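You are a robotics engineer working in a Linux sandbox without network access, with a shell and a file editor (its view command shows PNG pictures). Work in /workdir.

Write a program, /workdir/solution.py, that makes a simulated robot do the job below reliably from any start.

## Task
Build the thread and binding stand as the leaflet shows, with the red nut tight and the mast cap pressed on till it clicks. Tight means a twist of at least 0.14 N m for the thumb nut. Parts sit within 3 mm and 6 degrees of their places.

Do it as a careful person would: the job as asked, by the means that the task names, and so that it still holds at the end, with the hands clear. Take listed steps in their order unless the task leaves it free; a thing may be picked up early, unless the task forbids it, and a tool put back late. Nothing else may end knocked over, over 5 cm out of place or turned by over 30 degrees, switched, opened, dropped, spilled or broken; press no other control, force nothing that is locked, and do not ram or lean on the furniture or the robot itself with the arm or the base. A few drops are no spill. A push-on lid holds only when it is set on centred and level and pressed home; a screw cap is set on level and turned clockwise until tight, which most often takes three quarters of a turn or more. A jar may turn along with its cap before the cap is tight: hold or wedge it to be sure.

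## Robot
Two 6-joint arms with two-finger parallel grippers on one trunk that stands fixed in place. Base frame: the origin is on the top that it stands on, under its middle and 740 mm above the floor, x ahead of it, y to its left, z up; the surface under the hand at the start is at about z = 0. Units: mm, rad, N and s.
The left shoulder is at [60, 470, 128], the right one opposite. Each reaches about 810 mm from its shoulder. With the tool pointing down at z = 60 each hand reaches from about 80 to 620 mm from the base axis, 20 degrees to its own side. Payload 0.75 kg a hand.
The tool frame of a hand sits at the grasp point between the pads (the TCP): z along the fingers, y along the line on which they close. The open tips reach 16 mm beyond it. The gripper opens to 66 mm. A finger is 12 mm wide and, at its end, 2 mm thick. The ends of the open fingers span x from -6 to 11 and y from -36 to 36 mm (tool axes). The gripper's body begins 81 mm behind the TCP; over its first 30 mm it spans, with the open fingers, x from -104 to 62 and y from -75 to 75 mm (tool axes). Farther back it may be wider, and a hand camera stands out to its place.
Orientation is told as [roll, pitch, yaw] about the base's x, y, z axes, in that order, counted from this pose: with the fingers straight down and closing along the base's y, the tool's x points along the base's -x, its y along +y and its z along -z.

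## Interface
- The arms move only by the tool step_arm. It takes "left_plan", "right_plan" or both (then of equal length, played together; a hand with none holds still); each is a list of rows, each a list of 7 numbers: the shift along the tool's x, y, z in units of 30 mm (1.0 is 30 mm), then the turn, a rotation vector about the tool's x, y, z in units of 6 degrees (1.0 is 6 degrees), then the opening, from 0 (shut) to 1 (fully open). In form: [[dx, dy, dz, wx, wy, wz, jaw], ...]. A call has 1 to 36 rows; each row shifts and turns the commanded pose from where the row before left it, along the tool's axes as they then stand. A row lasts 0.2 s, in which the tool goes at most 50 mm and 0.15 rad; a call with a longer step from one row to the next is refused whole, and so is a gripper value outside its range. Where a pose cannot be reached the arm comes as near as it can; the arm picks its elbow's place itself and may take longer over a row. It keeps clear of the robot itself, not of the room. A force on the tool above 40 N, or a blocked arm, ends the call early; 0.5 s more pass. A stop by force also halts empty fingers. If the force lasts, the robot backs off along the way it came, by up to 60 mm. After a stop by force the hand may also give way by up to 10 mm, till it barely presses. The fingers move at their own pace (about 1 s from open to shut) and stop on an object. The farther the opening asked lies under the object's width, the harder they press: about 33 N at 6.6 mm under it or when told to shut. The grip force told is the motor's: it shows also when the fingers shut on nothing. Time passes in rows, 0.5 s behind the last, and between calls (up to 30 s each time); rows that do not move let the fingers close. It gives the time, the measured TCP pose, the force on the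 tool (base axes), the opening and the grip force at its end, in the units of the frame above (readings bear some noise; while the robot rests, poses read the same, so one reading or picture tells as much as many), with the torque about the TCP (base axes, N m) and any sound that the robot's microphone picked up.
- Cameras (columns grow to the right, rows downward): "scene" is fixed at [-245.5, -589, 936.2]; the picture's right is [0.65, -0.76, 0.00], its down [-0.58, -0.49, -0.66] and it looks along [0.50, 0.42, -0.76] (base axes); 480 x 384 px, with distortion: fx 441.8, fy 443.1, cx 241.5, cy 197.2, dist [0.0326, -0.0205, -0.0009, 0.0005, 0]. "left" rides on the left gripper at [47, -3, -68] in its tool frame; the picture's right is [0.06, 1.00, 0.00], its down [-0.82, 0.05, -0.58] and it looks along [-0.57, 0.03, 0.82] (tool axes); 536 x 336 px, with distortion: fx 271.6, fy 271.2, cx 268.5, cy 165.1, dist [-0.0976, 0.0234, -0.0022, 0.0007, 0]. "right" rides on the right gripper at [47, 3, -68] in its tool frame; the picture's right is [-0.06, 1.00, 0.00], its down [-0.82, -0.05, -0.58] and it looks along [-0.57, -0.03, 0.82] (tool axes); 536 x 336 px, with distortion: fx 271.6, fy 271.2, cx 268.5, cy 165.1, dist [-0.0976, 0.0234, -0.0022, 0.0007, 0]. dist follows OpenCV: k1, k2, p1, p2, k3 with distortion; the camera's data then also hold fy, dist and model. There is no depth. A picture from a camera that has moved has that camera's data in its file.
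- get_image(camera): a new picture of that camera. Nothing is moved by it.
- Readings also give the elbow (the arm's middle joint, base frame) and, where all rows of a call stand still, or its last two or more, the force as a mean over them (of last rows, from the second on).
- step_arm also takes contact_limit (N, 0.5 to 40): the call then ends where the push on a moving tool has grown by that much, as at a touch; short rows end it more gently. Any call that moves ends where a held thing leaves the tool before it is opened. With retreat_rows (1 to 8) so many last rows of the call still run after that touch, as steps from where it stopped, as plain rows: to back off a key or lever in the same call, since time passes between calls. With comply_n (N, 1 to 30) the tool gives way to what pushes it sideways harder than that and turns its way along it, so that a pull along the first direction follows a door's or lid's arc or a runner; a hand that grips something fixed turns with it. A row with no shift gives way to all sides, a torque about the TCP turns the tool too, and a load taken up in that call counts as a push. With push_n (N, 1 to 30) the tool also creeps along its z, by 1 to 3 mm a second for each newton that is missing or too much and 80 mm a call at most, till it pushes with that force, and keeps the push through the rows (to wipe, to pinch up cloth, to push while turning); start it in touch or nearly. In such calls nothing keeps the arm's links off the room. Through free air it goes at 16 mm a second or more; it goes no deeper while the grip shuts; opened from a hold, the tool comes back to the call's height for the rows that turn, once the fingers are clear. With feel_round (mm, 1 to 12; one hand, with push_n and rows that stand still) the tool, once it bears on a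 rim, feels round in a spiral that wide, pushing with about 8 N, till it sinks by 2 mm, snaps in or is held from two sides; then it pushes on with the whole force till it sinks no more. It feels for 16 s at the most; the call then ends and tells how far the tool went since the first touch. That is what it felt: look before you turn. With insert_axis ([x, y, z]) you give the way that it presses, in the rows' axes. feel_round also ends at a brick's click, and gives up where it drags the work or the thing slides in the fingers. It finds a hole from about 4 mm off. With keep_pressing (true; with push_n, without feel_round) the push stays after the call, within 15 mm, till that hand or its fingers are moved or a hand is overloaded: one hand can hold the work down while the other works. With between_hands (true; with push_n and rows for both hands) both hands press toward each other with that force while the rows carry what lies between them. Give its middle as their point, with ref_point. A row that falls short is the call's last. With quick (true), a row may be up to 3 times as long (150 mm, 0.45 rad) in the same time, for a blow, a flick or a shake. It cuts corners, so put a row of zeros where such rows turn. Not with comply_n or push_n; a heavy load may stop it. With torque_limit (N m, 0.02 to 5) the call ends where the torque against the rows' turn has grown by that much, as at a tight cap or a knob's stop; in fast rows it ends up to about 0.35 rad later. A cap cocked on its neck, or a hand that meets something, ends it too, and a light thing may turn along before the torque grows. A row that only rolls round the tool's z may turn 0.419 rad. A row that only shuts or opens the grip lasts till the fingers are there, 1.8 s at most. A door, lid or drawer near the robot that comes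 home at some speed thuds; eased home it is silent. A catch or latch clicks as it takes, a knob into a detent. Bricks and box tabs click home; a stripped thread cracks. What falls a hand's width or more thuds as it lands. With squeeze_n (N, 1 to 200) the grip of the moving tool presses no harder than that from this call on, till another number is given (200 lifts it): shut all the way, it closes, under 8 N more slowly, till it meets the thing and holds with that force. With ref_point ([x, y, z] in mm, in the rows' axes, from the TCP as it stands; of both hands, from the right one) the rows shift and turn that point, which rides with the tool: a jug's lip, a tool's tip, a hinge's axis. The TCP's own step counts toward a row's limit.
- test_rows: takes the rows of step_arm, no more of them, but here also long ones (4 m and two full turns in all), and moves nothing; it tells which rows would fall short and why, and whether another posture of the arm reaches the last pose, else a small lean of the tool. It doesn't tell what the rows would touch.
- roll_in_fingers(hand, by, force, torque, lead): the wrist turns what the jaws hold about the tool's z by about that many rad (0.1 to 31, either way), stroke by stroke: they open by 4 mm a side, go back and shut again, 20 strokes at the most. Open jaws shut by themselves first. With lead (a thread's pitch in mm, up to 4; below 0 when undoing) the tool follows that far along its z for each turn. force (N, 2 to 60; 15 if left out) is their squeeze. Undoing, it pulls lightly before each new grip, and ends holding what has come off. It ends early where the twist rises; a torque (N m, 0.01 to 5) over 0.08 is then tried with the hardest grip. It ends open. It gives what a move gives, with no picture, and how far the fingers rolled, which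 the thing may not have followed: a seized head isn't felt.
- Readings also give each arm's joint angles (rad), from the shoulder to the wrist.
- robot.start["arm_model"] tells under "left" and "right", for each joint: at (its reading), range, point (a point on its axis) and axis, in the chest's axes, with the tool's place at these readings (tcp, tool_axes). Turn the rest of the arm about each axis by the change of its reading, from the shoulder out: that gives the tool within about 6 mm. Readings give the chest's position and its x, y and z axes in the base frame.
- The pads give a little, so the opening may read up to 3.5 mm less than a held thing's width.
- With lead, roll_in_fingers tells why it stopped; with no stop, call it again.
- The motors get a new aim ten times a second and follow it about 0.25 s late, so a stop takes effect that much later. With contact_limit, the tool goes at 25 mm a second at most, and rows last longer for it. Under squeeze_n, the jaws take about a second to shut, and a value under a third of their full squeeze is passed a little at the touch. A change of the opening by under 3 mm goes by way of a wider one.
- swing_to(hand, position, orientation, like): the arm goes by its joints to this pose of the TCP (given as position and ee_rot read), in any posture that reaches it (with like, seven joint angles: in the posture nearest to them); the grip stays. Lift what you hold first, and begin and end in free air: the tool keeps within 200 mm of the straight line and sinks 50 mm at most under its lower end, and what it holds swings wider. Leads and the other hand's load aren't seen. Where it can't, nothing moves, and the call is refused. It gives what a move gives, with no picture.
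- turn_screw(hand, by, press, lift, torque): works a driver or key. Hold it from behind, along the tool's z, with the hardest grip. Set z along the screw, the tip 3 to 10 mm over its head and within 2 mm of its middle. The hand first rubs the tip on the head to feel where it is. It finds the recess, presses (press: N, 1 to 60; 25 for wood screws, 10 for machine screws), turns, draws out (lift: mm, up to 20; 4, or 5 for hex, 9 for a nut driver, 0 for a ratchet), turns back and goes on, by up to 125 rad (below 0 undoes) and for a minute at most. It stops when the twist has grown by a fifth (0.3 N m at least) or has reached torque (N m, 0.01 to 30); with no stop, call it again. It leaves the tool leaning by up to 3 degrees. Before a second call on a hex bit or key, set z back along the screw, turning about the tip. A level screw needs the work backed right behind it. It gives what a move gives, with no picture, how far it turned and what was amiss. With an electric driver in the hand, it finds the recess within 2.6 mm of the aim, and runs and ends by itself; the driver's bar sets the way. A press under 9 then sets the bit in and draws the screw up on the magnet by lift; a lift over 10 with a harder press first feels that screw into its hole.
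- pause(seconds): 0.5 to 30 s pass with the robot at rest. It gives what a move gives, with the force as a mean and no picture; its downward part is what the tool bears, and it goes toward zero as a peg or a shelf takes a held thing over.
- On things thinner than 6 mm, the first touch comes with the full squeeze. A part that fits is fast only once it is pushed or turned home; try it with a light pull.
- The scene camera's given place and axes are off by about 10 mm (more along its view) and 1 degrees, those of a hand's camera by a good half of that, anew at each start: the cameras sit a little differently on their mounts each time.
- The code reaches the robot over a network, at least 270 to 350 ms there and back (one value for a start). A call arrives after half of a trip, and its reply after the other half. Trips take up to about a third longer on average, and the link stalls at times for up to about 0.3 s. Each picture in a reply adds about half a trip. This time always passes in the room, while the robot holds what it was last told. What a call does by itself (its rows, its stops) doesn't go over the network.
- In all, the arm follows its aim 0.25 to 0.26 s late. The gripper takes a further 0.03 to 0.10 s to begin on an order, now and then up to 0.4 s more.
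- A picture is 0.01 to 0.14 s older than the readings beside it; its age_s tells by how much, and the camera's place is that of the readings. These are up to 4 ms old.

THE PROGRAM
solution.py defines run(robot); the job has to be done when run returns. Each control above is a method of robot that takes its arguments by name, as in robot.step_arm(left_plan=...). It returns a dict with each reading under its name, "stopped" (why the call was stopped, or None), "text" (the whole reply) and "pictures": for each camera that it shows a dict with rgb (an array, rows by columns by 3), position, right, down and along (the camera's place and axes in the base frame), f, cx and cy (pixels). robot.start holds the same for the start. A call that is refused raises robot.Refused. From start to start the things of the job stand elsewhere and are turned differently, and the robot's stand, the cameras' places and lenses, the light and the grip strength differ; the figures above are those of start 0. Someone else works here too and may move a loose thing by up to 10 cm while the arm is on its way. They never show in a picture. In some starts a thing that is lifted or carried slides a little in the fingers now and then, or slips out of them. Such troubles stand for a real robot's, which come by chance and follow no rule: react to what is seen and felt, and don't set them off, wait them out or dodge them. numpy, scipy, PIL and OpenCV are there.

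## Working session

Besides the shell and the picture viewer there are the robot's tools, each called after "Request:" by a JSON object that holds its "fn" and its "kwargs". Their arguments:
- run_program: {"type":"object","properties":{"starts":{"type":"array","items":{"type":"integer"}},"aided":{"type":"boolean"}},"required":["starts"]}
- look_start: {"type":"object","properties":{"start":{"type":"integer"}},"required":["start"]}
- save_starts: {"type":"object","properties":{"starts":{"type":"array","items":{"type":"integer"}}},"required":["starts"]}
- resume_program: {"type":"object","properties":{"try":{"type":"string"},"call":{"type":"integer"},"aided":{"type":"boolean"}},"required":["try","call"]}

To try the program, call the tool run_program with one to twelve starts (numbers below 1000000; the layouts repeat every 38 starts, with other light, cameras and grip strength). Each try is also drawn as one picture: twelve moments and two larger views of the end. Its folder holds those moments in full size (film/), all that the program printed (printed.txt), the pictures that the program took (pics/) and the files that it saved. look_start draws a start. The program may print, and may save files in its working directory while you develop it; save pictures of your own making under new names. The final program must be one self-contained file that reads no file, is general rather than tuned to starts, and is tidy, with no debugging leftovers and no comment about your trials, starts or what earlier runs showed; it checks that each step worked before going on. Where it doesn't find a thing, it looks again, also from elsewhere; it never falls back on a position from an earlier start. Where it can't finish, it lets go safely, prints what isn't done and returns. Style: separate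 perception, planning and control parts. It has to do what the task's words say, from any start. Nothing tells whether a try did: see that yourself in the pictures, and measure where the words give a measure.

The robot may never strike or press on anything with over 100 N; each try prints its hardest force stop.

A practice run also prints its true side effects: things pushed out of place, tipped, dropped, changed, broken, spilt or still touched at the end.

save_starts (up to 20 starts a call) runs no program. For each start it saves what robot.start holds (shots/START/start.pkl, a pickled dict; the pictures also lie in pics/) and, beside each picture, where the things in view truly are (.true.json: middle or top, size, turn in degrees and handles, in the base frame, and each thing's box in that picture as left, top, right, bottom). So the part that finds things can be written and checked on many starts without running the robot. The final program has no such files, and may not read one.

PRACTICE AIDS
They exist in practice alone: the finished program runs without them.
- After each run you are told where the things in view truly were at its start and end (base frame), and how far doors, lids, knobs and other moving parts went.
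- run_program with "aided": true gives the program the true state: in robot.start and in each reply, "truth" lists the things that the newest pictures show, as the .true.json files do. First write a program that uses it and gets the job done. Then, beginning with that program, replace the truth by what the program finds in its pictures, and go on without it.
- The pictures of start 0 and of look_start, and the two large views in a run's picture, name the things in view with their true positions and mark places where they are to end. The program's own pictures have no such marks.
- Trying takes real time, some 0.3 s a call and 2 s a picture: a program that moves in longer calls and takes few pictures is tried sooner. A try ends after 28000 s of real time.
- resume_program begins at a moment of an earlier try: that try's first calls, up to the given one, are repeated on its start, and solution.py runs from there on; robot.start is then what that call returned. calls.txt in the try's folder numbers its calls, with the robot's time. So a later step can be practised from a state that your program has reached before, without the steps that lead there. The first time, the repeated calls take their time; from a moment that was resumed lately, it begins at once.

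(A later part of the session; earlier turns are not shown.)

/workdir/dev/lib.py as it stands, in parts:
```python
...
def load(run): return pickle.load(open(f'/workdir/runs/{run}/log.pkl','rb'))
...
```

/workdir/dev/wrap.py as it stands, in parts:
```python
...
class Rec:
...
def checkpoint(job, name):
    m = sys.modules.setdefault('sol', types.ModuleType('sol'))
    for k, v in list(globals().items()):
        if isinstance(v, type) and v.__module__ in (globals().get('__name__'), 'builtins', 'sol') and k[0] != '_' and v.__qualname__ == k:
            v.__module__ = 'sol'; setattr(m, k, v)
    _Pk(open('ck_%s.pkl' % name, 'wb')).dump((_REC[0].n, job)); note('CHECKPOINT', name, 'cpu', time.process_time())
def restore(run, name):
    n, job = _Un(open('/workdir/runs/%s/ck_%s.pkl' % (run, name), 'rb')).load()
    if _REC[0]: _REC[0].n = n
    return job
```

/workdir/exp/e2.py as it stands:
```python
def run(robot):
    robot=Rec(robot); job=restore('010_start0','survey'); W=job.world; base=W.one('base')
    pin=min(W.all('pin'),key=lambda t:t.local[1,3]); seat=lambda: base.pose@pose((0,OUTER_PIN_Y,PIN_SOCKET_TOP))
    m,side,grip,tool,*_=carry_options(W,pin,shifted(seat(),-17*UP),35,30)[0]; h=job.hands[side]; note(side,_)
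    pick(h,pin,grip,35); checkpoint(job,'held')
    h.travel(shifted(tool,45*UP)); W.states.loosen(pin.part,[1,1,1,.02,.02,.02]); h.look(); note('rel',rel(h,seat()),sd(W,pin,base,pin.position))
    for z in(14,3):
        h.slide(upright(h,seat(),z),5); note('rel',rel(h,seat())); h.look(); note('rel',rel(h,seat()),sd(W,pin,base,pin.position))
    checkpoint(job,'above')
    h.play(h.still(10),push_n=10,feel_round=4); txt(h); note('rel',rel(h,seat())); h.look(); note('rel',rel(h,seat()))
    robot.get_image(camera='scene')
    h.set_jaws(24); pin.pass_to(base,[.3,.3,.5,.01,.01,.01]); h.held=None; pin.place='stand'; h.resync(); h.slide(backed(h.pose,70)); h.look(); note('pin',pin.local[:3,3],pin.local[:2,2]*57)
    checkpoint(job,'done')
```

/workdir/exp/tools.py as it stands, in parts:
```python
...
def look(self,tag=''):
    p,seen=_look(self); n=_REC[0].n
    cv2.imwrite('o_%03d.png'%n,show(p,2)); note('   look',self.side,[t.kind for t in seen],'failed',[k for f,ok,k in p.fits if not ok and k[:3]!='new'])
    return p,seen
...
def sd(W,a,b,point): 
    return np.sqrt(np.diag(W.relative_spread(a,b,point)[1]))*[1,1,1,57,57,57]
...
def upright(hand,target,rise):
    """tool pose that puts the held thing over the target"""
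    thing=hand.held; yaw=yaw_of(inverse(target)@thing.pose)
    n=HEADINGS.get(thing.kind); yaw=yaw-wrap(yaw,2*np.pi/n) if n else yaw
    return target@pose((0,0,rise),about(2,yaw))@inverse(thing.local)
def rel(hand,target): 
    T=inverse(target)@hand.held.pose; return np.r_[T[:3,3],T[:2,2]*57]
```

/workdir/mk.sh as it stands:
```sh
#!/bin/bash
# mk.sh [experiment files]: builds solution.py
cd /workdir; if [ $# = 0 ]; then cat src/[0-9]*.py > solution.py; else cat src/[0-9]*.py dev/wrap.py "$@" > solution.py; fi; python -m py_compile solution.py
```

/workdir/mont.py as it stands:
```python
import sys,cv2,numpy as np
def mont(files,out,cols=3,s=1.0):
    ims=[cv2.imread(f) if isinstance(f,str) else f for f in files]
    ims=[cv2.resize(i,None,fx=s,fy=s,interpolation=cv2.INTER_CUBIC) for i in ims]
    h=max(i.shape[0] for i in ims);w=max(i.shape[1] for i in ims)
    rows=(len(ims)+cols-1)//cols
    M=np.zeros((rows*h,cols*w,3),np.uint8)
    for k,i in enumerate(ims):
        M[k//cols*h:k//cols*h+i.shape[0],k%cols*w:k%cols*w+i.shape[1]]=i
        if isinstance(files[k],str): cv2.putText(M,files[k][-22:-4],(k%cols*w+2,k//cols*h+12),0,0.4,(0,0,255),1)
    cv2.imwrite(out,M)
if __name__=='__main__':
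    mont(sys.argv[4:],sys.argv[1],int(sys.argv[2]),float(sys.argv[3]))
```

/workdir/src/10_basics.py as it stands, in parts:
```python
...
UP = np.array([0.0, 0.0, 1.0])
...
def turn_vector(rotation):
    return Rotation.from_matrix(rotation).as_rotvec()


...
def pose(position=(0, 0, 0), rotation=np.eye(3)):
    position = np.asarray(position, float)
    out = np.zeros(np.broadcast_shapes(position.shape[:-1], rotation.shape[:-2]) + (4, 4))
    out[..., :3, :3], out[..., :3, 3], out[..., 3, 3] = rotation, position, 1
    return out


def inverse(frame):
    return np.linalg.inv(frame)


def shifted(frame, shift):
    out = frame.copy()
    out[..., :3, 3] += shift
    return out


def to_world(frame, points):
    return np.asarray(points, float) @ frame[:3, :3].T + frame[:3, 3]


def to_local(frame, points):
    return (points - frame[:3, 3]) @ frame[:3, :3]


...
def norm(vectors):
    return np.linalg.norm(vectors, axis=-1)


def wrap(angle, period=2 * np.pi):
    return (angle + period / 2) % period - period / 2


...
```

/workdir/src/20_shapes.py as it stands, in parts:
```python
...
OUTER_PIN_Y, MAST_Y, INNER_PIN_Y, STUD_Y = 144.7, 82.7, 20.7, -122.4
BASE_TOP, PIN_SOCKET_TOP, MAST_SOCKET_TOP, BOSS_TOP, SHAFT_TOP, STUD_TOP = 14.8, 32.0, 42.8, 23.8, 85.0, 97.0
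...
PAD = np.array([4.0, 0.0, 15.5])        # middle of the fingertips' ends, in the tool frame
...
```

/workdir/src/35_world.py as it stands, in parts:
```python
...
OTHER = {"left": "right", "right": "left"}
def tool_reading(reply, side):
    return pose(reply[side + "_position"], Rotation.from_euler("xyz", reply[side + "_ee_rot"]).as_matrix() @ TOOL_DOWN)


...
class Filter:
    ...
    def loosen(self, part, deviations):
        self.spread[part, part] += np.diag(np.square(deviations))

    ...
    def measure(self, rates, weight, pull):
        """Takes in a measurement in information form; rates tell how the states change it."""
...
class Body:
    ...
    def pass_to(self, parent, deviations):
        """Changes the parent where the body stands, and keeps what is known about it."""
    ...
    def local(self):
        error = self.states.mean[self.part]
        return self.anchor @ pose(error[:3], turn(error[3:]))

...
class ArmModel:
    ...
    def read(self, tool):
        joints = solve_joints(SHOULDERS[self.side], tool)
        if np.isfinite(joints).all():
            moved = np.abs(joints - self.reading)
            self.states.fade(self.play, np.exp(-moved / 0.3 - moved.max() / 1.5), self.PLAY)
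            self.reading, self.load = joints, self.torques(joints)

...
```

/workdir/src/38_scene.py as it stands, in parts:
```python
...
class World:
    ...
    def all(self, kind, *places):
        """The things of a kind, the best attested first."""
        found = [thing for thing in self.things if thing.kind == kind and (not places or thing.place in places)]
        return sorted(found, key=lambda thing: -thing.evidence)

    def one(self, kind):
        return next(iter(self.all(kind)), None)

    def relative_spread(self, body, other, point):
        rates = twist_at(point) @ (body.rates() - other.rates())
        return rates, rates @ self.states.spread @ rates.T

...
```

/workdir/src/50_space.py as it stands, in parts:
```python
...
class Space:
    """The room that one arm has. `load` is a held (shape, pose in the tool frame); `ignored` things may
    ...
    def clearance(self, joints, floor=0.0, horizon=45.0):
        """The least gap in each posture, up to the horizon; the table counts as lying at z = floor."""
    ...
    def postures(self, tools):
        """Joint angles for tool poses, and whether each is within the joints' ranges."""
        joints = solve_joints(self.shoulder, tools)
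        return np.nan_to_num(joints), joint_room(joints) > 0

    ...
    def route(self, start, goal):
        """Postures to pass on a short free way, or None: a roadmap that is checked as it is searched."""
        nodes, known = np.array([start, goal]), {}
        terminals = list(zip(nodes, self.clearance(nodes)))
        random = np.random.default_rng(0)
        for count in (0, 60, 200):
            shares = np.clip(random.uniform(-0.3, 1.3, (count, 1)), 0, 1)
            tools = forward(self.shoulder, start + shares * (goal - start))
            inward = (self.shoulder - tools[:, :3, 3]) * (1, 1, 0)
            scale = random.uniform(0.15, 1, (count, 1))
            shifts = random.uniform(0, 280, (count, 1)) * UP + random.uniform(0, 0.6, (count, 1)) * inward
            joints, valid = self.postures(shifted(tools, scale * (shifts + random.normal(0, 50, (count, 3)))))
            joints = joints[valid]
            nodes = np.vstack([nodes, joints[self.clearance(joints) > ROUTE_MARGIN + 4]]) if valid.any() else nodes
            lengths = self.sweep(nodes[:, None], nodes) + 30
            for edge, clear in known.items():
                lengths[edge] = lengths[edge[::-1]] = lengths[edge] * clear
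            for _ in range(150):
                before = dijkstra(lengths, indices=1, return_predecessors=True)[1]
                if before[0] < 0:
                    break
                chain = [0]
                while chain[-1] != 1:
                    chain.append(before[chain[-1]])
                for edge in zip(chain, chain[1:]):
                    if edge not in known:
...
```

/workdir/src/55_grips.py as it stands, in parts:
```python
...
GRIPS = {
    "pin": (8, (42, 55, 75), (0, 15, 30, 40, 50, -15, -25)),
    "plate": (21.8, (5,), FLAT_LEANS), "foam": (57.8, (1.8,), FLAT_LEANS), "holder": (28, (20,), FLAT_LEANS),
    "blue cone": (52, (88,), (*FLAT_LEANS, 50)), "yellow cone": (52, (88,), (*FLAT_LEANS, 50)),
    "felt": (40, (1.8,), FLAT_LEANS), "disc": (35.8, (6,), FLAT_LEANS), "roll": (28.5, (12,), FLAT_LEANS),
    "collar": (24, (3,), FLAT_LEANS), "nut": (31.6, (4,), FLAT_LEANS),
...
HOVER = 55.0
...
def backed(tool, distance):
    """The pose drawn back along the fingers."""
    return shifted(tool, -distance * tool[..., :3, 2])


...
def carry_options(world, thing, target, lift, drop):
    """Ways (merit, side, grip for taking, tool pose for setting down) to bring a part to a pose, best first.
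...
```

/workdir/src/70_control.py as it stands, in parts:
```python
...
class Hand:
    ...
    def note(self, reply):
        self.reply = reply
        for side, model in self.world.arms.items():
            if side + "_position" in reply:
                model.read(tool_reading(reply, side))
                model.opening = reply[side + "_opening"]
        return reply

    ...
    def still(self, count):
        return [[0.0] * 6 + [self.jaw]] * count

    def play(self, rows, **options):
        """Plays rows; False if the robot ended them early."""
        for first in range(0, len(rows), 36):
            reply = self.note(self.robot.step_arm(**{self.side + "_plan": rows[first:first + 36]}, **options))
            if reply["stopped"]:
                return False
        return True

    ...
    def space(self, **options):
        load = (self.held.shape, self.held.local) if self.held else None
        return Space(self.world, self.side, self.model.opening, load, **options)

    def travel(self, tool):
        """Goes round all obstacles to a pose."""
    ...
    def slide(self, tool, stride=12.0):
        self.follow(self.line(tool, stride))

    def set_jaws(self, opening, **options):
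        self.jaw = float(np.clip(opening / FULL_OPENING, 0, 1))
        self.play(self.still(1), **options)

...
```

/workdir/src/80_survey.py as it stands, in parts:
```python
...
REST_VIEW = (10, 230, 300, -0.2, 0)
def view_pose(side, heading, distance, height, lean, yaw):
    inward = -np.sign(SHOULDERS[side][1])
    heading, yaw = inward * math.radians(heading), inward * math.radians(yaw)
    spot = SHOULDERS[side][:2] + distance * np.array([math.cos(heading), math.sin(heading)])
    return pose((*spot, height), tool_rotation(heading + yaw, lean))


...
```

Request:
{"fn": "resume_program", "kwargs": {"try": "010_start0", "call": 41}}

```text
start 0: the program crashed; ended at 86 s after 0 calls; force stops 0; side effects: none; picture: runs/011_start0/film.png
truly, at the start (base frame, mm): spool pin middle [405.0, 90.0, 56.0], turned -90.0 degrees; cone plate middle [97.0, 271.0, 8.0], turned -28.0 degrees; foam ring middle [257.0, 233.0, 5.0], turned 45.0 degrees; cone holder middle [455.0, -18.0, 21.0], turned -1.0 degrees; blue thread cone middle [193.0, 402.0, 60.0], turned -123.0 degrees; spool pin middle [405.0, 42.0, 56.0], turned -90.0 degrees; cone plate middle [384.0, 232.0, 8.0], turned -84.0 degrees; foam ring middle [142.0, -346.0, 5.0], turned -144.0 degrees; cone holder middle [180.0, -156.0, 21.0], turned 46.0 degrees; yellow thread cone middle [412.0, 426.0, 60.0], turned 166.0 degrees; felt brake ring middle [396.0, -587.0, 4.0], turned -97.0 degrees; reel disc middle [290.0, -339.0, 8.0], turned -173.0 degrees; reel disc middle [447.0, -414.0, 8.0], turned 89.0 degrees; small binding roll middle [283.0, -488.0, 11.0], turned -80.0 degrees; brass collar middle [399.0, -286.0, 6.0], turned 160.0 degrees; square mast middle [405.0,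 138.0, 129.0], turned -90.0 degrees
truly, at the end (base frame, mm): spool pin middle [405.0, 90.0, 56.0], turned -90.0 degrees; cone plate middle [97.0, 271.0, 8.0], turned -28.0 degrees; foam ring middle [257.0, 233.0, 5.0], turned 45.0 degrees; cone holder middle [455.0, -18.0, 21.0], turned -1.0 degrees; blue thread cone middle [193.0, 402.0, 60.0], turned -123.0 degrees; spool pin middle [405.0, 42.0, 56.0], turned -90.0 degrees; cone plate middle [384.0, 232.0, 8.0], turned -84.0 degrees; foam ring middle [142.0, -346.0, 5.0], turned -144.0 degrees; cone holder middle [180.0, -156.0, 21.0], turned 46.0 degrees; yellow thread cone middle [412.0, 426.0, 60.0], turned 166.0 degrees; felt brake ring middle [396.0, -587.0, 4.0], turned -97.0 degrees; reel disc middle [290.0, -339.0, 8.0], turned -173.0 degrees; reel disc middle [447.0, -414.0, 8.0], turned 89.0 degrees; small binding roll middle [283.0, -488.0, 11.0], turned -80.0 degrees; brass collar middle [399.0, -286.0, 6.0], turned 160.0 degrees; square mast middle [405.0, 138.0, 129.0], turned -90.0 degrees
Traceback (most recent call last):
  File "solution.py", line 1482, in run
    pick(h,pin,grip,35); checkpoint(job,'held')
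    ~~~~^^^^^^^^^^^^^^^
  File "solution.py", line 1463, in pick
    hand.travel(backed(thing.pose@grip,HOVER)); hand.look()
    ~~~~~~~~~~~^^^^^^^^^^^^^^^^^^^^^^^^^^^^^^^
  File "solution.py", line 1306, in travel
    raise Setback(f"the {self.side} hand finds no free way")
<run_path>.Setback: the left hand finds no free way
```

```bash
cd /workdir; cat > t.py <<'EOF'
exec(open('/workdir/dev/lib.py').read()); exec(open('/workdir/dev/wrap.py').read())
class Job0: pass
job=restore('010_start0','survey'); W=job.world; base=W.one('base')
pin=min(W.all('pin'),key=lambda t:t.local[1,3]); seat=lambda: base.pose@pose((0,OUTER_PIN_Y,PIN_SOCKET_TOP))
m,side,grip,tool,*_=carry_options(W,pin,shifted(seat(),-17*UP),35,30)[0]; h=job.hands[side]
S=h.space(); g,v=S.postures(backed(pin.pose@grip,HOVER)); print(g,v,h.model.joints,S.clearance(np.array([g,h.model.joints])))
S=Space(W,side,24);print(S.clearance(np.array([g,h.model.joints])))
t=time.time(); print(S.route(h.model.joints,g),time.time()-t)
EOF
python t.py
```

```text
[-0.89  0.82  0.61 -0.    1.71  0.17] True [-0.18 -0.28  1.64  0.    1.98 -0.01] [31.53 45.  ]
[14.31 45.  ]
[[-0.94  0.32  1.19 -0.    1.62  0.12]
 [-0.89  0.82  0.61 -0.    1.71  0.17]] 0.34917283058166504
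```

```bash
cd /workdir; python - <<'EOF'
p='/workdir/src/50_space.py'; s=open(p).read()
s=s.replace("random.uniform(0, 280, (count, 1)) * UP + random.uniform(0, 0.6, (count, 1)) * inward","random.uniform(0, 240, (count, 1)) * UP + random.uniform(0, 0.5, (count, 1)) * inward")
s=s.replace("random.normal(0, 50, (count, 3))","random.normal(0, (110, 110, 40), (count, 3))").replace("(0, 60, 200)","(0, 80, 300)").replace("range(150)","range(100 + count)")
open(p,'w').write(s)
EOF
cat >> t.py <<'EOF'
t=time.time(); print(h.space().route(h.model.joints,g),time.time()-t)
EOF
python t.py; ./mk.sh exp/tools.py exp/e2.py
```

```text
[-0.89  0.82  0.61 -0.    1.71  0.17] True [-0.18 -0.28  1.64  0.    1.98 -0.01] [31.53 45.  ]
[14.31 45.  ]
[[-1.11  0.22  1.4  -0.01  1.53 -0.07]
 [-0.89  0.82  0.61 -0.    1.71  0.17]] 0.6913912296295166
[[-1.11  0.22  1.4  -0.01  1.53 -0.07]
 [-0.89  0.82  0.61 -0.    1.71  0.17]] 0.5620043277740479
```

Request:
{"fn": "resume_program", "kwargs": {"try": "010_start0", "call": 41}}

```text
start 0: the program ran to its end; ended at 131 s after 23 calls; force stops 0; side effects: none; picture: runs/012_start0/film.png
truly, at the start (base frame, mm): spool pin middle [405.0, 90.0, 56.0], turned -90.0 degrees; cone plate middle [97.0, 271.0, 8.0], turned -28.0 degrees; foam ring middle [257.0, 233.0, 5.0], turned 45.0 degrees; cone holder middle [455.0, -18.0, 21.0], turned -1.0 degrees; blue thread cone middle [193.0, 402.0, 60.0], turned -123.0 degrees; spool pin middle [405.0, 42.0, 56.0], turned -90.0 degrees; cone plate middle [384.0, 232.0, 8.0], turned -84.0 degrees; foam ring middle [142.0, -346.0, 5.0], turned -144.0 degrees; cone holder middle [180.0, -156.0, 21.0], turned 46.0 degrees; yellow thread cone middle [412.0, 426.0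, 60.0], turned 166.0 degrees; felt brake ring middle [396.0, -587.0, 4.0], turned -97.0 degrees; reel disc middle [290.0, -339.0, 8.0], turned -173.0 degrees; reel disc middle [447.0, -414.0, 8.0], turned 89.0 degrees; small binding roll middle [283.0, -488.0, 11.0], turned -80.0 degrees; brass collar middle [399.0, -286.0, 6.0], turned 160.0 degrees; square mast middle [405.0, 138.0, 129.0], turned -90.0 degrees
truly, at the end (base frame, mm): spool pin middle [405.0, 90.0, 56.0], turned -90.0 degrees; cone plate middle [97.0, 271.0, 8.0], turned -28.0 degrees; foam ring middle [257.0, 233.0, 5.0], turned 45.0 degrees; cone holder middle [455.0, -18.0, 21.0], turned -1.0 degrees; blue thread cone middle [193.0, 402.0, 60.0], turned -123.0 degrees; spool pin middle [290.0, 97.0, 65.0], turned -91.0 degrees; cone plate middle [384.0, 232.0, 8.0], turned -84.0 degrees; foam ring middle [142.0, -346.0, 5.0], turned -144.0 degrees; cone holder middle [180.0, -156.0, 21.0], turned 46.0 degrees; yellow thread cone middle [412.0, 426.0, 60.0], turned 166.0 degrees; felt brake ring middle [396.0, -587.0, 4.0], turned -97.0 degrees; reel disc middle [290.0, -339.0, 8.0], turned -173.0 degrees; reel disc middle [447.0, -414.0, 8.0], turned 89.0 degrees; small binding roll middle [283.0, -488.0, 11.0], turned -80.0 degrees; brass collar middle [399.0, -286.0, 6.0], turned 160.0 degrees; square mast middle [405.0, 138.0, 129.0], turned -90.0 degrees
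```

```bash
cd /workdir; cat runs/012_start0/trace.txt; cat > dev/m.py <<'EOF'
import sys,glob,cv2; sys.path.insert(0,'/workdir')
from mont import mont
run=sys.argv[1]; fs=sorted(glob.glob(f'/workdir/runs/{run}/o_*'))
if len(sys.argv)>2: fs=[f'/workdir/runs/{run}/o_{int(n):03d}.'+fs[0][-3:] if n.isdigit() else f'/workdir/runs/{run}/'+n for n in sys.argv[2:]]
ims=[cv2.imread(f) for f in fs]; n=len(ims); cols=1 if n==1 else 2 if n<=4 else 3
w={1:1072,2:700,3:500}[cols]; ims=[cv2.resize(i,(w,w*336//536),interpolation=cv2.INTER_AREA) for i in ims]
for i,f in zip(ims,fs): cv2.putText(i,f.split('/')[-1][:-4],(3,14),0,.5,(0,255,255),1)
import numpy as np
while len(ims)%cols: ims.append(ims[0]*0)
cv2.imwrite('/workdir/v/a.png',np.vstack([np.hstack(ims[i:i+cols]) for i in range(0,len(ims),cols)]))
EOF
python dev/m.py 012_start0 47 51 53 55 57 59
```

```text
41 left [55, np.float64(0.0)]
42    move left 22 err [-1.24  3.87  2.92] F [-10.1, 11.0, -2.2]
43    look left ['base', 'holder', 'nut', 'rack', 'pin'] failed []
44    move left 4 err [0.66 0.84 6.42] F [-5.9, 6.2, 0.9]
45    look left ['base', 'holder', 'nut', 'rack', 'pin'] failed []
46    move left 6 err [0.99 0.38 0.58] F [1.8, -2.0, 2.0]
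47    look left ['base', 'holder', 'nut', 'rack', 'pin', 'pin'] failed []
47 tool in part, vs grip [-0.27  0.33  0.75] [0.21 0.25 0.28 0.16 0.13 0.14]
48 opening 6.7 width 8 force 33.1
48 local [ 3.93 -1.15 69.74] 0.004
49    look left ['base', 'nut', 'rack', 'pin'] failed ['pin']
49 local [ 3.92 -1.14 69.74] 0.002
50    move left 7 err [0.7  0.26 0.44] F [-10.5, 12.9, -5.1]
51    look left ['base', 'rack', 'pin'] failed []
51 local [ 4.41  0.2  69.25] [0.04 0.   0.  ] 6.7
51 CHECKPOINT held cpu 6.138
52    move left 6 err [ 0.68 -0.02  1.85] F [6.1, -9.6, 0.9]
53    look left ['base', 'guide', 'cap', 'mast', 'rack', 'pin', 'pin'] failed []
53 rel [-0.22 -0.49 30.47  0.15 -2.65] [0.31 0.4  1.06 0.65 0.46 1.97]
54    move left 5 err [ 0.19 -0.25  1.79] F [5.5, -9.5, -1.0]
54 rel [ 0.54 -0.33 15.78 -0.28  0.07]
55    look left ['base', 'guide', 'cap', 'mast', 'rack', 'pin', 'pin'] failed []
55 rel [-0.07 -1.1  15.65 -0.3  -0.12] [0.25 0.36 0.91 0.56 0.37 1.98]
56    move left 4 err [-0.03  0.05  0.98] F [1.0, -0.7, 3.8]
56 rel [ 0.14 -0.07  3.98 -0.14  0.11]
57    look left ['base', 'guide', 'cap', 'mast', 'rack', 'pin'] failed []
57 rel [-0.23 -0.64  2.96 -0.04 -0.21] [0.23 0.33 0.83 0.5  0.33 1.98]
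57 CHECKPOINT above cpu 8.425
58    >> time_s: 123.8 | left_position: [295.9, 93.4, 83.5] | left_ee_rot: [-0.005, -0.047, -1.094] | left_ft_force: [-2.6, 3.0, 0.7] | left_mean force: [0.5, -0.75, 9.42] | left_ft_torque: [-0.3, -0.12, 0.03] | left_opening: 6.7 | left_gripper_force: 32.9 | left_joint angles: [1.007, 0.337, 0.0, 1.604, 0.01, 1.154, -0.091] | left_elbow:
58 rel [  3.66  -4.32 -18.25  -0.35   0.55]
59    look left ['base', 'guide', 'cap', 'mast', 'rack'] failed ['pin']
59 rel [  3.26  -5.17 -18.32  -0.39   0.5 ]
63    move left 7 err [0.93 1.17 1.8 ] F [1.1, -2.1, -4.1]
64    look left ['base', 'guide', 'nut', 'collar', 'cap', 'mast', 'rack', 'pin', 'pin'] failed []
64 pin [  2.9  140.97  14.86] [-1.48  2.15]
64 CHECKPOINT done cpu 9.745
```

View /workdir/v/a.png

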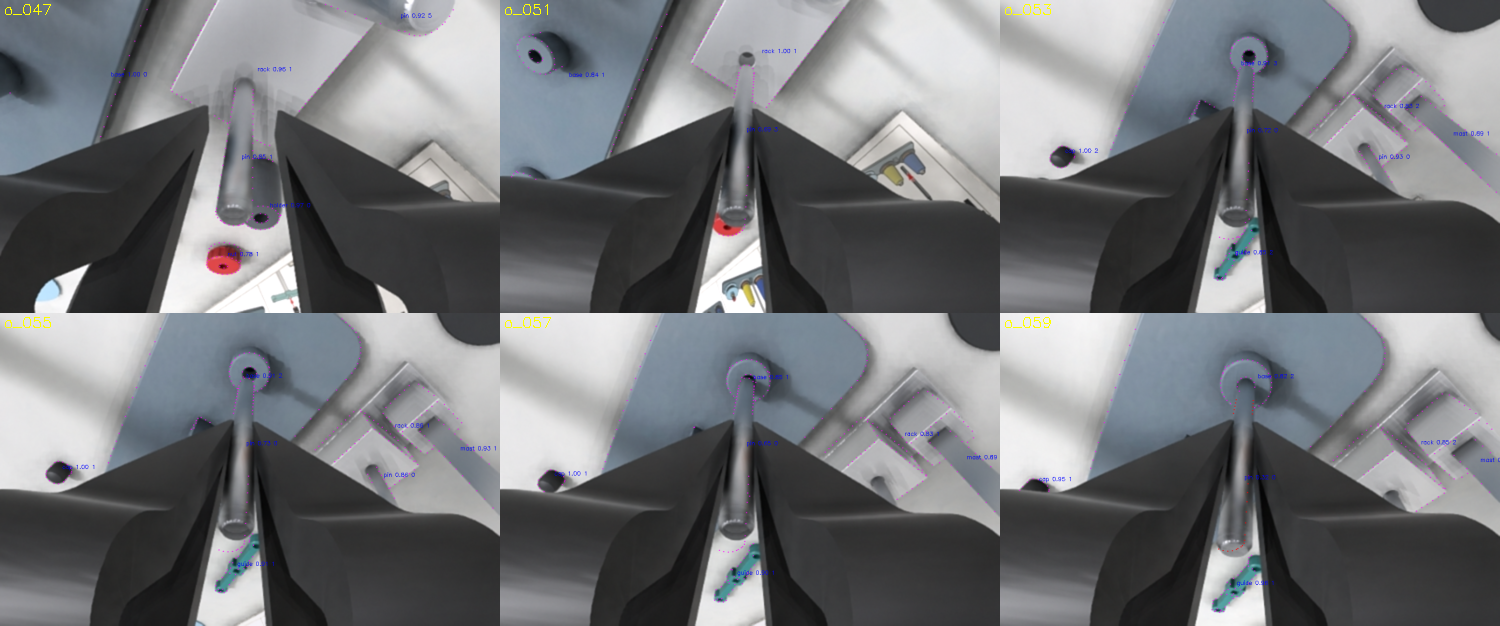

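```bash
cd /workdir; python - <<'EOF'
import cv2,numpy as np
ims=[cv2.imread(f'runs/012_start0/o_{n:03d}.png')[60:560,420:640] for n in(47,49,51,53,57,59,64)]
cv2.imwrite('v/a.png',np.hstack(ims))
EOF
python - <<'EOF'
import pickle
f=open('/workdir/runs/012_start0/calls.pkl','rb')
while 1:
    n,name,kw,r=pickle.load(f)
    if n==58: print(r['text']); print([k for k in r]); break
EOF
```

```text
time_s: 123.8
left_position: [295.9, 93.4, 83.5]
left_ee_rot: [-0.005, -0.047, -1.094]
left_ft_force: [-2.6, 3.0, 0.7]
left_mean force: [0.5, -0.75, 9.42]
left_ft_torque: [-0.3, -0.12, 0.03]
left_opening: 6.7
left_gripper_force: 32.9
left_joint angles: [1.007, 0.337, 0.0, 1.604, 0.01, 1.154, -0.091]
left_elbow: [144.0, 339.8, 393.5]
right_position: [284.7, -429.3, 303.4]
right_ee_rot: [0.026, 0.232, 0.209]
right_ft_force: [0.9, 0.3, 0.7]
right_mean force: [1.2, 0.38, 0.3]
right_ft_torque: [-0.08, 0.11, 0.02]
right_opening: 66.2
right_gripper_force: 0.0
right_joint angles: [0.166, -0.257, 0.0, 1.611, 0.017, 2.021, -0.037]
right_elbow: [41.1, -473.2, 432.8]
left joints allow a turn about the tool's z of: [2.967, -3.142]
the left tool went since the first touch: [2.3, -2.6, -19.7]
chest position: [0.0, -0.2, 127.9]
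chest axes: [[1.0, 0.0, 0.0], [0.0, 1.0, 0.0], [0.0, 0.0, 1.0]]
stopped in row 10 (left hand): it sank and bears again, or is held from two sides; the commanded pose is now the measured one
['stopped', 'text', 'time_s', 'left_position', 'left_ee_rot', 'left_ft_force', 'left_mean force', 'left_ft_torque', 'left_opening', 'left_gripper_force', 'left_joint angles', 'left_elbow', 'right_position', 'right_ee_rot', 'right_ft_force', 'right_mean force', 'right_ft_torque', 'right_opening', 'right_gripper_force', 'right_joint angles', 'right_elbow', "left joints allow a turn about the tool's z of", 'the left tool went since the first touch', 'chest position', 'chest axes', 'stopped in row 10 (left hand)', 'pictures']
```

View /workdir/v/a.png

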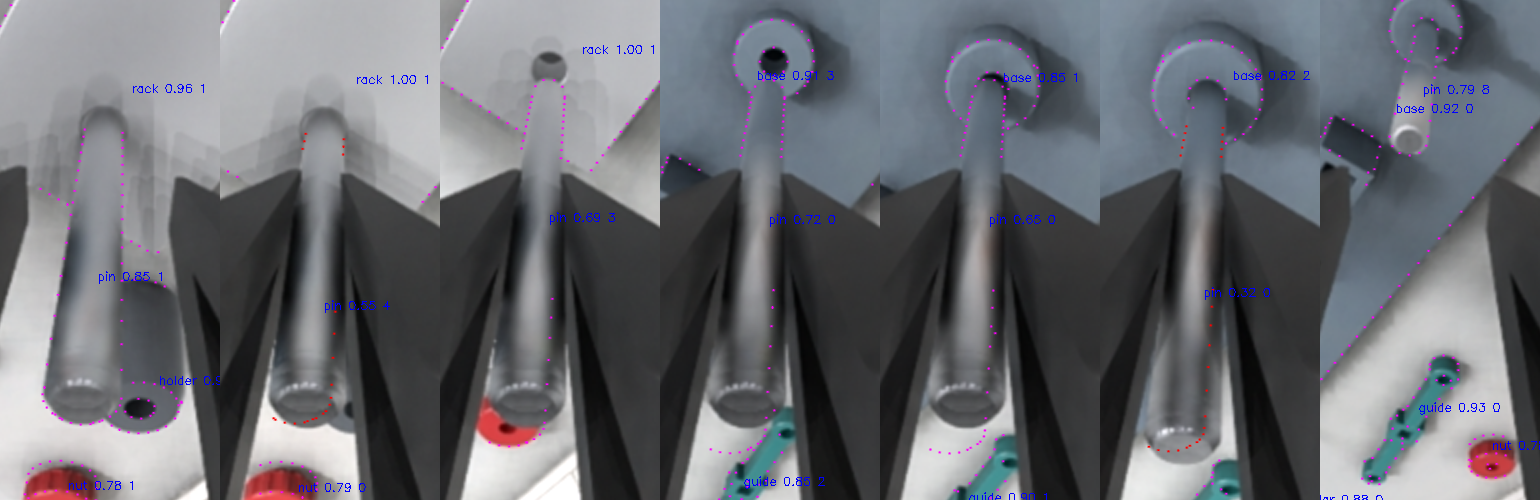

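```bash
cd /workdir; cat >> exp/tools.py <<'EOF'
def grasped(hand,thing,grip):
    W=hand.world; point=to_world(thing.pose@grip,PAD)
    thing.pass_to(hand.model,[.3,.3,.2,.006,.006,.006]); thing.place='hand'; hand.held=thing
    axis=thing.pose[:3,:3].T@hand.pose[:3,1]; W.states.spread[thing.part,thing.part][:3,:3]+=25*np.outer(axis,axis)
    rates=W.relative_spread(thing,hand.model,point)[0][:3]; rates=(hand.pose[:3,1]@rates)[None]
    W.states.measure(rates,np.array([[25.]]),np.array([-25*to_local(hand.pose,point)[1]]))
def pick(hand,thing,grip,lift,**kw):
    W=hand.world; width=GRIPS[thing.kind][0]; hand.jaw=min(1,(width+16)/66)
    hand.travel(backed(thing.pose@grip,HOVER)); hand.look()
    hand.slide(backed(thing.pose@grip,18)); hand.look()
    hand.slide(thing.pose@grip,5)
    note('tool in part, vs grip',(inverse(grip)@inverse(thing.pose)@hand.pose)[:3,3],sd(W,thing,hand.model,thing.position))
    hand.set_jaws(0,**kw); note('opening',hand.model.opening,'width',width,'force',hand.reply[hand.side+'_gripper_force'])
    grasped(hand,thing,grip); note('local',thing.local[:3,3],turn_vector((grip@thing.local)[:3,:3])*57)
    hand.slide(shifted(hand.pose,(lift+10)*UP),8); W.states.loosen(thing.part,[.2,.2,.2,.005,.005,.005]); hand.look(); note('local',thing.local[:3,3],turn_vector((grip@thing.local)[:3,:3])*57,hand.model.opening)
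def feel(h,push=8,wide=4):
    h.play(h.still(10),push_n=push,feel_round=wide,insert_axis=(-h.pose[2,:3]).tolist()); r=h.reply
    note('   feel',r.get('the %s tool went since the first touch'%h.side),r['stopped'],r['time_s'],r.get('sound'),[l for l in r['text'].split('\n') if 'ound' in l or 'click' in l])
    h.command=tool_reading(r,h.side); h.sense[:]=0
def place(h,tool,y,entry,seat_z,push=8):
    W=h.world; base=W.one('base'); thing=h.held; seat=lambda: base.pose@pose((0,y,seat_z))
    over=entry-seat_z
    h.travel(shifted(tool,(over+25)*UP)); h.look(); note('rel',rel(h,seat()),sd(W,thing,base,thing.position))
    h.slide(upright(h,seat(),over+12),5); h.look(); note('rel',rel(h,seat()))
    h.slide(upright(h,seat(),over+2),4); note('rel',rel(h,seat()),sd(W,thing,base,thing.position))
    for k in range(3):
        feel(h,push); note('rel',rel(h,seat()))
        if rel(h,seat())[2]<2: break
    h.look(); note('rel',rel(h,seat()))
def release(h):
    W=h.world; base=W.one('base'); thing=h.held
    h.set_jaws(GRIPS[thing.kind][0]+12); thing.pass_to(base,[1,1,1,.02,.02,.02]); h.held=None; thing.place='stand'
    h.slide(backed(h.pose,HOVER+10)); h.look(); note('placed',thing.kind,thing.local[:3,3],thing.local[:2,2]*57)
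def step(job,thing,y,entry,seat_z,lift=25,name=None):
    W=job.world; base=W.one('base'); note('=====',thing.kind)
    m,side,grip,tool,*_=carry_options(W,thing,base.pose@pose((0,y,seat_z)),lift+10,entry-seat_z+25)[0]; h=job.hands[side]; note(side,_)
    o=job.hands[OTHER[side]]
    if norm(o.pose[:3,3]-view_pose(o.side,*REST_VIEW)[:3,3])>30: o.travel(view_pose(o.side,*REST_VIEW))
    pick(h,thing,grip,lift); place(h,tool,y,entry,seat_z); release(h); checkpoint(job,name or thing.kind)
EOF
cat > exp/e3.py <<'EOF'
def run(robot):
    robot=Rec(robot); job=restore('010_start0','survey'); W=job.world; base=W.one('base')
    ys=(OUTER_PIN_Y,INNER_PIN_Y)
    for i,y in enumerate(ys): step(job,min(W.all('pin','rack'),key=lambda t:t.local[1,3]),y,32,15,35,'pin%d'%i)
    for i,y in enumerate(ys): step(job,W.all('plate','table')[0],y,115,32,25,'plate%d'%i)
    robot.get_image(camera='scene')
EOF
./mk.sh exp/tools.py exp/e3.py
```

```text
(no output)
```

Request:
{"fn": "resume_program", "kwargs": {"try": "010_start0", "call": 41}}

```text
start 0: the program ran to its end; ended at 352 s after 80 calls; force stops 0; side effects: none; picture: runs/013_start0/film.png
truly, at the start (base frame, mm): spool pin middle [405.0, 90.0, 56.0], turned -90.0 degrees; cone plate middle [97.0, 271.0, 8.0], turned -28.0 degrees; foam ring middle [257.0, 233.0, 5.0], turned 45.0 degrees; cone holder middle [455.0, -18.0, 21.0], turned -1.0 degrees; blue thread cone middle [193.0, 402.0, 60.0], turned -123.0 degrees; spool pin middle [405.0, 42.0, 56.0], turned -90.0 degrees; cone plate middle [384.0, 232.0, 8.0], turned -84.0 degrees; foam ring middle [142.0, -346.0, 5.0], turned -144.0 degrees; cone holder middle [180.0, -156.0, 21.0], turned 46.0 degrees; yellow thread cone middle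 [412.0, 426.0, 60.0], turned 166.0 degrees; felt brake ring middle [396.0, -587.0, 4.0], turned -97.0 degrees; reel disc middle [290.0, -339.0, 8.0], turned -173.0 degrees; reel disc middle [447.0, -414.0, 8.0], turned 89.0 degrees; small binding roll middle [283.0, -488.0, 11.0], turned -80.0 degrees; brass collar middle [399.0, -286.0, 6.0], turned 160.0 degrees; square mast middle [405.0, 138.0, 129.0], turned -90.0 degrees
truly, at the end (base frame, mm): spool pin middle [338.0, -73.0, 19.0], turned 21.0 degrees; cone plate middle [288.0, -26.0, 41.0], turned 2.0 degrees; foam ring middle [257.0, 233.0, 5.0], turned 45.0 degrees; cone holder middle [455.0, -18.0, 21.0], turned -1.0 degrees; blue thread cone middle [193.0, 402.0, 60.0], turned -123.0 degrees; spool pin middle [290.0, 97.0, 65.0], turned -85.0 degrees; cone plate middle [236.0, 59.0, 23.0], turned 47.0 degrees; foam ring middle [142.0, -346.0, 5.0], turned -144.0 degrees; cone holder middle [180.0, -156.0, 21.0], turned 46.0 degrees; yellow thread cone middle [412.0, 426.0, 60.0], turned 166.0 degrees; felt brake ring middle [396.0, -587.0, 4.0], turned -97.0 degrees; reel disc middle [290.0, -339.0, 8.0], turned -173.0 degrees; reel disc middle [447.0, -414.0, 8.0], turned 89.0 degrees; small binding roll middle [283.0, -488.0, 11.0], turned -80.0 degrees; brass collar middle [399.0, -286.0, 6.0], turned 160.0 degrees; square mast middle [405.0, 138.0, 129.0], turned -90.0 degrees
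```

```bash
cd /workdir; grep -v '   move' runs/013_start0/trace.txt | cut -c1-230
```

```text
41 ===== pin
41 left [55, np.float64(0.0)]
43    look left ['base', 'holder', 'nut', 'rack', 'pin'] failed []
45    look left ['base', 'holder', 'nut', 'rack', 'pin', 'pin'] failed []
46 tool in part, vs grip [ 0.33  0.68 -0.29] [0.37 0.42 0.38 0.18 0.15 0.15]
47 opening 6.6 width 8 force 32.9
47 local [ 2.75  0.07 68.18] [-0.06 -0.12  0.07]
49    look left ['base', 'rack', 'pin'] failed []
49 local [ 3.05  0.2  68.15] [ 0.27 -0.08  0.11] 6.6
51    look left ['base', 'guide', 'cap', 'mast', 'rack', 'pin', 'pin'] failed []
51 rel [ 0.15 -1.77 44.73 -0.4  -0.04] [0.24 0.26 0.37 0.25 0.19 0.46]
53    look left ['base', 'guide', 'cap', 'mast', 'rack', 'pin'] failed []
53 rel [-0.53 -0.3  28.71  0.07 -0.06]
54 rel [ 0.35 -0.41 19.54  0.13  0.14] [0.29 0.35 0.37 0.23 0.17 0.46]
55    feel [-0.8, 0.0, -3.2] None 130.8 None []
55 rel [ 1.1  -0.9  -3.31 -0.55  0.66]
56    look left ['base', 'guide', 'mast', 'rack', 'pin'] failed []
56 rel [ 0.65 -1.51 -3.63 -0.59  0.48]
59    look left ['base', 'guide', 'nut', 'collar', 'cap', 'mast', 'rack', 'pin', 'pin'] failed []
59 placed pin [  1.2  143.86  12.13] [-0.24  0.13]
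59 CHECKPOINT pin0 cpu 7.85
59 ===== pin
59 right [75, np.float64(0.6981317007977318)]
62    look right ['plate', 'foam', 'mast', 'rack', 'pin'] failed []
64    look right ['plate', 'foam', 'mast', 'rack', 'pin'] failed []
65 tool in part, vs grip [-1.49  0.1  -0.53] [0.37 0.42 0.52 0.16 0.16 0.12]
66 opening 6.7 width 8 force 33.2
66 local [57.03 -0.07 75.62] [-0.28  0.1  -0.18]
68    look right ['yellow cone', 'plate', 'mast', 'pin'] failed []
68 local [57.2  -0.15 75.83] [-0.25  0.21 -0.17] 6.7
70    look right ['base', 'yellow cone', 'plate', 'foam', 'mast', 'rack', 'pin', 'pin'] failed []
70 rel [ 0.26 -2.95 41.98 -0.26  0.36] [0.32 0.46 0.34 0.4  0.26 0.46]
72    look right ['base', 'yellow cone', 'plate', 'foam', 'mast', 'rack', 'pin', 'pin'] failed []
72 rel [ 1.87 -2.41 28.16 -0.36  0.47]
73 rel [ 1.42 -1.01 19.52 -0.35  0.4 ] [0.37 0.47 0.34 0.39 0.24 0.46]
74    feel [4.6, -8.2, -1.0] None 175.3 None []
74 rel [ 5.54 -5.14 16.71  0.06 -1.21]
75    feel [-4.1, 8.0, -1.2] None 184.2 None []
75 rel [ 1.6   3.1  15.56 -0.02 -1.19]
76    feel [6.0, -8.8, -2.3] None 196.2 None []
76 rel [ 7.79 -5.91 13.11  0.02 -1.23]
77    look right ['base', 'yellow cone', 'plate', 'mast', 'rack', 'pin'] failed ['pin']
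77 rel [ 7.6  -6.91 12.37  0.03 -1.22]
80    look right ['base', 'plate', 'plate', 'mast', 'rack', 'pin'] failed ['pin']
80 placed pin [ 7.24 15.22 28.24] [ 0.15 -1.26]
80 CHECKPOINT pin1 cpu 15.177
80 ===== plate
80 left [5, np.float64(0.0)]
83    look left ['base', 'plate'] failed []
85    look left ['base', 'plate'] failed []
86 tool in part, vs grip [ 2.75 -5.22  1.83] [0.34 0.28 0.39 0.09 0.1  0.27]
87 opening 20.9 width 21.8 force 33.3
87 local [ 1.78  0.02 18.65] [ 0.13 -0.08  0.17]
89    look left ['base', 'plate'] failed []
89 local [ 1.64  0.02 18.4 ] [-0.15 -0.54  0.16] 20.9
91    look left ['guide', 'plate', 'nut', 'collar', 'cap', 'mast', 'rack'] failed []
91 rel [ -3.62  -6.59 107.3   -0.34   0.28] [0.22 0.21 0.32 0.15 0.16 0.51]
93    look left ['guide', 'plate', 'nut', 'collar', 'mast', 'rack'] failed []
93 rel [-4.74 -4.5  92.91 -0.01  0.13]
94 rel [-3.59 -5.19 83.21  0.14  0.28] [0.27 0.28 0.32 0.13 0.14 0.51]
95    feel [0.3, -0.3, -0.1] None 248.4 None []
95 rel [-2.9  -5.53 83.12 -0.39  0.78]
96    feel [-0.2, 0.8, 0.0] None 265.4 None []
96 rel [-3.22 -4.61 83.12 -0.34  0.68]
97    feel [-0.6, 1.6, 0.0] None 282.5 None []
97 rel [-3.91 -3.03 83.24 -0.36  0.73]
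98    look left ['base', 'guide', 'plate', 'nut', 'collar', 'mast', 'rack'] failed []
98 rel [-4.47 -3.99 82.82 -0.48  0.79]
101    look left ['base', 'guide', 'nut', 'collar', 'cap', 'mast', 'rack'] failed ['plate', 'pin']
101 placed plate [ -3.64 141.95 115.5 ] [-0.57  0.84]
101 CHECKPOINT plate0 cpu 19.708
101 ===== plate
101 left [5, np.float64(0.17453292519943295)]
103    look left ['plate', 'holder', 'cap'] failed ['base']
105    look left ['plate'] failed ['base']
106 tool in part, vs grip [ 0.84 -1.66  0.36] [0.19 0.47 0.36 0.12 0.06 0.26]
107 opening 20.5 width 21.8 force 32.9
107 local [ 2.48  0.02 20.  ] [-0.39 -0.29 -0.5 ]
109    look left ['plate', 'foam', 'cap'] failed []
109 local [ 3.51  0.05 19.47] [-0.25 -0.2  -0.49] 20.5
111    look left ['base', 'plate', 'holder', 'rack'] failed []
111 rel [  1.84   1.26 108.56  -0.14  -0.06] [0.23 0.24 0.3  0.15 0.16 0.51]
113    look left ['base', 'plate', 'holder', 'rack'] failed []
113 rel [ 0.35  1.33 92.46  0.22 -0.15]
114 rel [-0.15  2.2  83.36  0.37 -0.36] [0.24 0.28 0.31 0.14 0.14 0.51]
115    feel [-0.2, -0.3, -1.5] None 327.5 None []
115 rel [-0.41 -0.92  6.72 -0.25  0.63]
116    feel [0.0, 2.3, -5.1] None 344.9 None []
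116 rel [-0.42  0.93  1.12 -0.53  0.81]
117    look left ['base', 'guide', 'plate', 'rack'] failed ['pin']
117 rel [-1.15 -0.06  0.95 -0.38  0.58]
120    look left ['base', 'guide', 'disc', 'plate', 'holder', 'nut', 'rack'] failed ['pin']
120 placed plate [-1.96 21.53 32.17] [-0.62  0.31]
120 CHECKPOINT plate1 cpu 25.266
```

```bash
cd /workdir; cat >> dev/lib.py <<'EOF'
def stream(path):
    f=open(path,'rb')
    while 1:
        try: yield pickle.load(f)
        except EOFError: return
def calls(run): return stream(f'/workdir/runs/{run}/calls.pkl')
EOF
cat > t.py <<'EOF'
exec(open('/workdir/dev/lib.py').read())
for n,name,kw,r in calls('013_start0'):
    if 'feel_round' in kw: print(n,r['text'].split('\n')[-1], r.get('left_mean force'),r.get('right_mean force'))
np.set_printoptions(precision=0)
for side,q0,P,sense,bias,load,e,held in stream('runs/013_start0/moves.pkl'):
    print(side[0],held,'dq',(P[-1]-q0)*1e3,'s',sense,'e',e*1e3,'%.1f %.1f %.2f'%(load[1],load[2],load[4]))
EOF
python t.py
```

```text
55 chest axes: [[1.0, 0.0, 0.0001], [0.0, 1.0, 0.0], [-0.0001, 0.0, 1.0]] [0.45, 0.25, 9.68] [1.17, 0.34, 0.18]
74 chest axes: [[1.0, 0.0, 0.0001], [0.0, 1.0, 0.0], [-0.0001, 0.0, 1.0]] [1.43, -0.53, 0.13] [-0.31, 0.95, 9.61]
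75 chest axes: [[1.0, 0.0, 0.0001], [0.0, 1.0, 0.0], [-0.0001, 0.0, 1.0]] [1.13, -0.41, 0.15] [0.65, -0.02, 9.92]
76 chest axes: [[1.0, 0.0, 0.0001], [0.0, 1.0, 0.0], [-0.0001, 0.0, 1.0]] [0.74, -0.26, 0.12] [-1.17, -0.44, 9.94]
95 chest axes: [[1.0, 0.0, 0.0001], [0.0, 1.0, 0.0], [-0.0001, 0.0, 1.0]] [0.04, -0.26, 10.65] [1.14, 0.31, 0.11]
96 chest axes: [[1.0, 0.0, 0.0001], [0.0, 1.0, 0.0], [-0.0001, 0.0, 1.0]] [-0.09, -0.07, 10.89] [0.71, 0.2, 0.18]
97 chest axes: [[1.0, 0.0, 0.0001], [0.0, 1.0, 0.0], [-0.0001, 0.0, 1.0]] [0.2, -0.68, 10.88] [0.49, 0.08, 0.09]
115 chest axes: [[1.0, 0.0, 0.0001], [0.0, 1.0, 0.0], [-0.0001, 0.0, 1.0]] [0.15, -0.92, 4.81] [0.0, 0.01, -0.07]
116 chest axes: [[1.0, 0.0, 0.0001], [0.0, 1.0, 0.0], [-0.0001, 0.0, 1.0]] [0.14, -0.85, 9.93] [0.06, 0.01, -0.05]
l None dq [ -713.  1100. -1031.    -6.  -268.   177.] s [ 1.  1. -1. -1.  1.  1.] e [  2. -19.  26.  -1. -10.   2.] 8.9 3.6 0.07
l None dq [   0.   -8.  147.   -0. -139.    0.] s [ 1. -0.  1. -1. -1.  1.] e [  2. -22.  17.  -1. -13.   2.] 8.8 3.7 0.08
l None dq [  0.  21.  43.  -0. -47.  -1.] s [ 1.  1.  1. -1. -1.  1.] e [  2.  -7.  11.  -1. -10.   2.] 8.9 3.7 0.07
l pin dq [   0.    1. -152.   -0.  151.   -1.] s [ 1.  1. -1. -1.  1.  0.] e [  1. -10.  13.  -0.  -9.   4.] 8.8 3.7 0.07
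l pin dq [-127. -469.  773.    3. -300. -142.] s [-1. -1.  1.  0. -1. -1.] e [-1. -6.  5.  3. -8. -0.] 6.6 3.6 0.07
l pin dq [  6.  11.  38.  -7. -46.   7.] s [ 1.  1.  1. -1. -1.  1.] e [ 1. -2.  1. -1. -0.  2.] 6.6 3.5 0.07
l pin dq [  1.   8.  21.   0. -31.   1.] s [ 1.  1.  1. -1. -1.  1.] e [ 2.  0. -3. -3.  1.  4.] 6.7 3.5 0.07
l None dq [  -0.  -63. -128.   -0.  192.    0.] s [-0. -1. -1. -0.  1.  0.] e [-9. -1.  6. -1. -6. -6.] 6.5 3.6 0.08
l None dq [ 847. -574.  181.   -3.  610.  -31.] s [ 1. -1.  1. -1.  1. -1.] e [-23.  -9.  20.  -5. -10. -23.] 2.9 3.5 -0.05
r None dq [  835.   767.  -331.    29. -1328.   -46.] s [ 1.  1. -1.  1. -1. -1.] e [ 8. -3. -1. -2.  1.  6.] 8.0 3.9 0.42
r None dq [ -9. 115. -93.   3. -12.  -7.] s [-1.  1. -1.  1. -1. -1.] e [ 2. -4.  3.  2. -3. -0.] 8.4 3.9 0.42
r None dq [ -2.  61. -60.   5.   4.  -5.] s [-1.  1. -1.  1.  1. -1.] e [-0.  2. -9.  2.  8. -2.] 8.7 3.9 0.42
r pin dq [  0. -32. -96.  -6. 127.   7.] s [-1. -1. -1. -1.  1.  1.] e [ 0. -1. -9. -4.  5.  6.] 8.6 4.0 0.43
r pin dq [ -183.  -301.   494.   704.   391. -1487.] s [-1. -1.  1.  1.  1. -1.] e [ 2. -6.  0. -7. -0.  4.] 6.7 3.6 -0.00
r pin dq [  1.  19.  19.  20. -28. -31.] s [-1.  1.  1.  1. -1. -1.] e [  1.   0.  -3. -11.  -1.   9.] 6.8 3.5 -0.01
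r pin dq [  1.  12.  19.  22. -22. -26.] s [-0.  1.  1.  1. -1. -1.] e [  1.  -1.  -4. -12.   0.  10.] 6.8 3.5 -0.02
r None dq [-96. -87. -38. -41. 153.  25.] s [-1. -1. -1. -1.  1.  1.] e [ -1.  -2.  -6. -22.  -1.   1.] 6.3 3.6 -0.02
r None dq [-522. -519.   43. -736.  758. 1603.] s [-1. -1.  1. -1.  1.  1.] e [  7.   3.  -4. -16.  -6.  -0.] 3.1 3.5 -0.06
l None dq [-435.  559.   77.   14. -842.  -74.] s [-1.  1.  1.  1. -1. -1.] e [-18.  -2.   6.  -0.   2. -23.] 6.1 3.3 0.07
l None dq [  20.   58.   48.    2. -109.   23.] s [ 1.  1.  1.  1. -1.  1.] e [-13.  -4.  11.  -4.  -4. -13.] 6.2 3.1 0.07
l None dq [ 14.  34.  11.   3. -49.  16.] s [ 1.  1.  1.  1. -1.  1.] e [-12.  -2.  11.  -5.  -9. -13.] 6.3 3.0 0.07
l plate dq [ -0. -60. -41.   0. 101.  -0.] s [ 1. -1. -1.  1.  1.  1.] e [-8. -2.  8. -0. -5. -8.] 6.1 3.2 0.07
l plate dq [-368.   13. -401.    2.  386.  155.] s [-1.  1. -1.  1. -1. -1.] e [-12.   4.   3.  -3.  -5. -14.] 6.6 3.6 0.07
l plate dq [ 16.  -1.  43.  -2. -35.  16.] s [ 1.  0.  1. -0. -1.  1.] e [-11.   3.   2.  -2.  -7. -11.] 6.6 3.6 0.06
l plate dq [ 14.   2.  24.   1. -24.  14.] s [ 1.  1.  1.  0. -1.  1.] e [-11.   8.  -6.  -5.  -5. -11.] 6.7 3.6 0.06
l None dq [   0.  -26. -180.    0.  206.   -0.] s [ 0. -1. -1.  0.  1. -0.] e [ 0. -9. 13. -0. -5. -3.] 6.5 3.7 0.07
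l None dq [-367. -814. 1309.   21. -662. -117.] s [-1. -1.  1.  1. -1. -1.] e [-24.   4.  -2.   3.   8. -36.] 1.3 3.3 0.16
l None dq [  32.  121.   62.   -4. -199.   42.] s [ 1.  1.  1. -1. -1.  1.] e [-15.  -1.   1.   2.   6. -27.] 1.6 3.0 0.17
l None dq [  19.   70.   23.    1. -102.   28.] s [ 1.  1.  1. -1. -1.  1.] e [ -8.   3.  -1.  -0.   4. -22.] 1.9 2.7 0.17
l plate dq [   0. -118.  -65.   -5.  183.    6.] s [ 1. -1. -1. -1.  1.  1.] e [-10.   9.  -3.  -0.   3. -16.] 1.6 3.1 0.16
l plate dq [  251.  1036. -1716.    45.   671.  -243.] s [ 1.  1. -1.  1.  1. -1.] e [ 5. -6. 14. -1. -5. -8.] 8.2 3.8 0.16
l plate dq [ -3.  -0.  45.  -2. -45.  -6.] s [-1.  1.  1.  0. -1. -1.] e [ 4. -4. 10. -2. -4. -7.] 8.2 3.8 0.15
l plate dq [ -3.   1.  23.   3. -28.  -5.] s [-1.  1.  1.  1. -1. -1.] e [ 2. -0.  5. -2.  4. -9.] 8.2 3.8 0.15
l None dq [ -9. -94. -54.  -3. 148.   3.] s [-1. -1. -1. -1.  1.  1.] e [ -5.   8. -14.  -6.   8.  12.] 8.0 3.7 0.16
```

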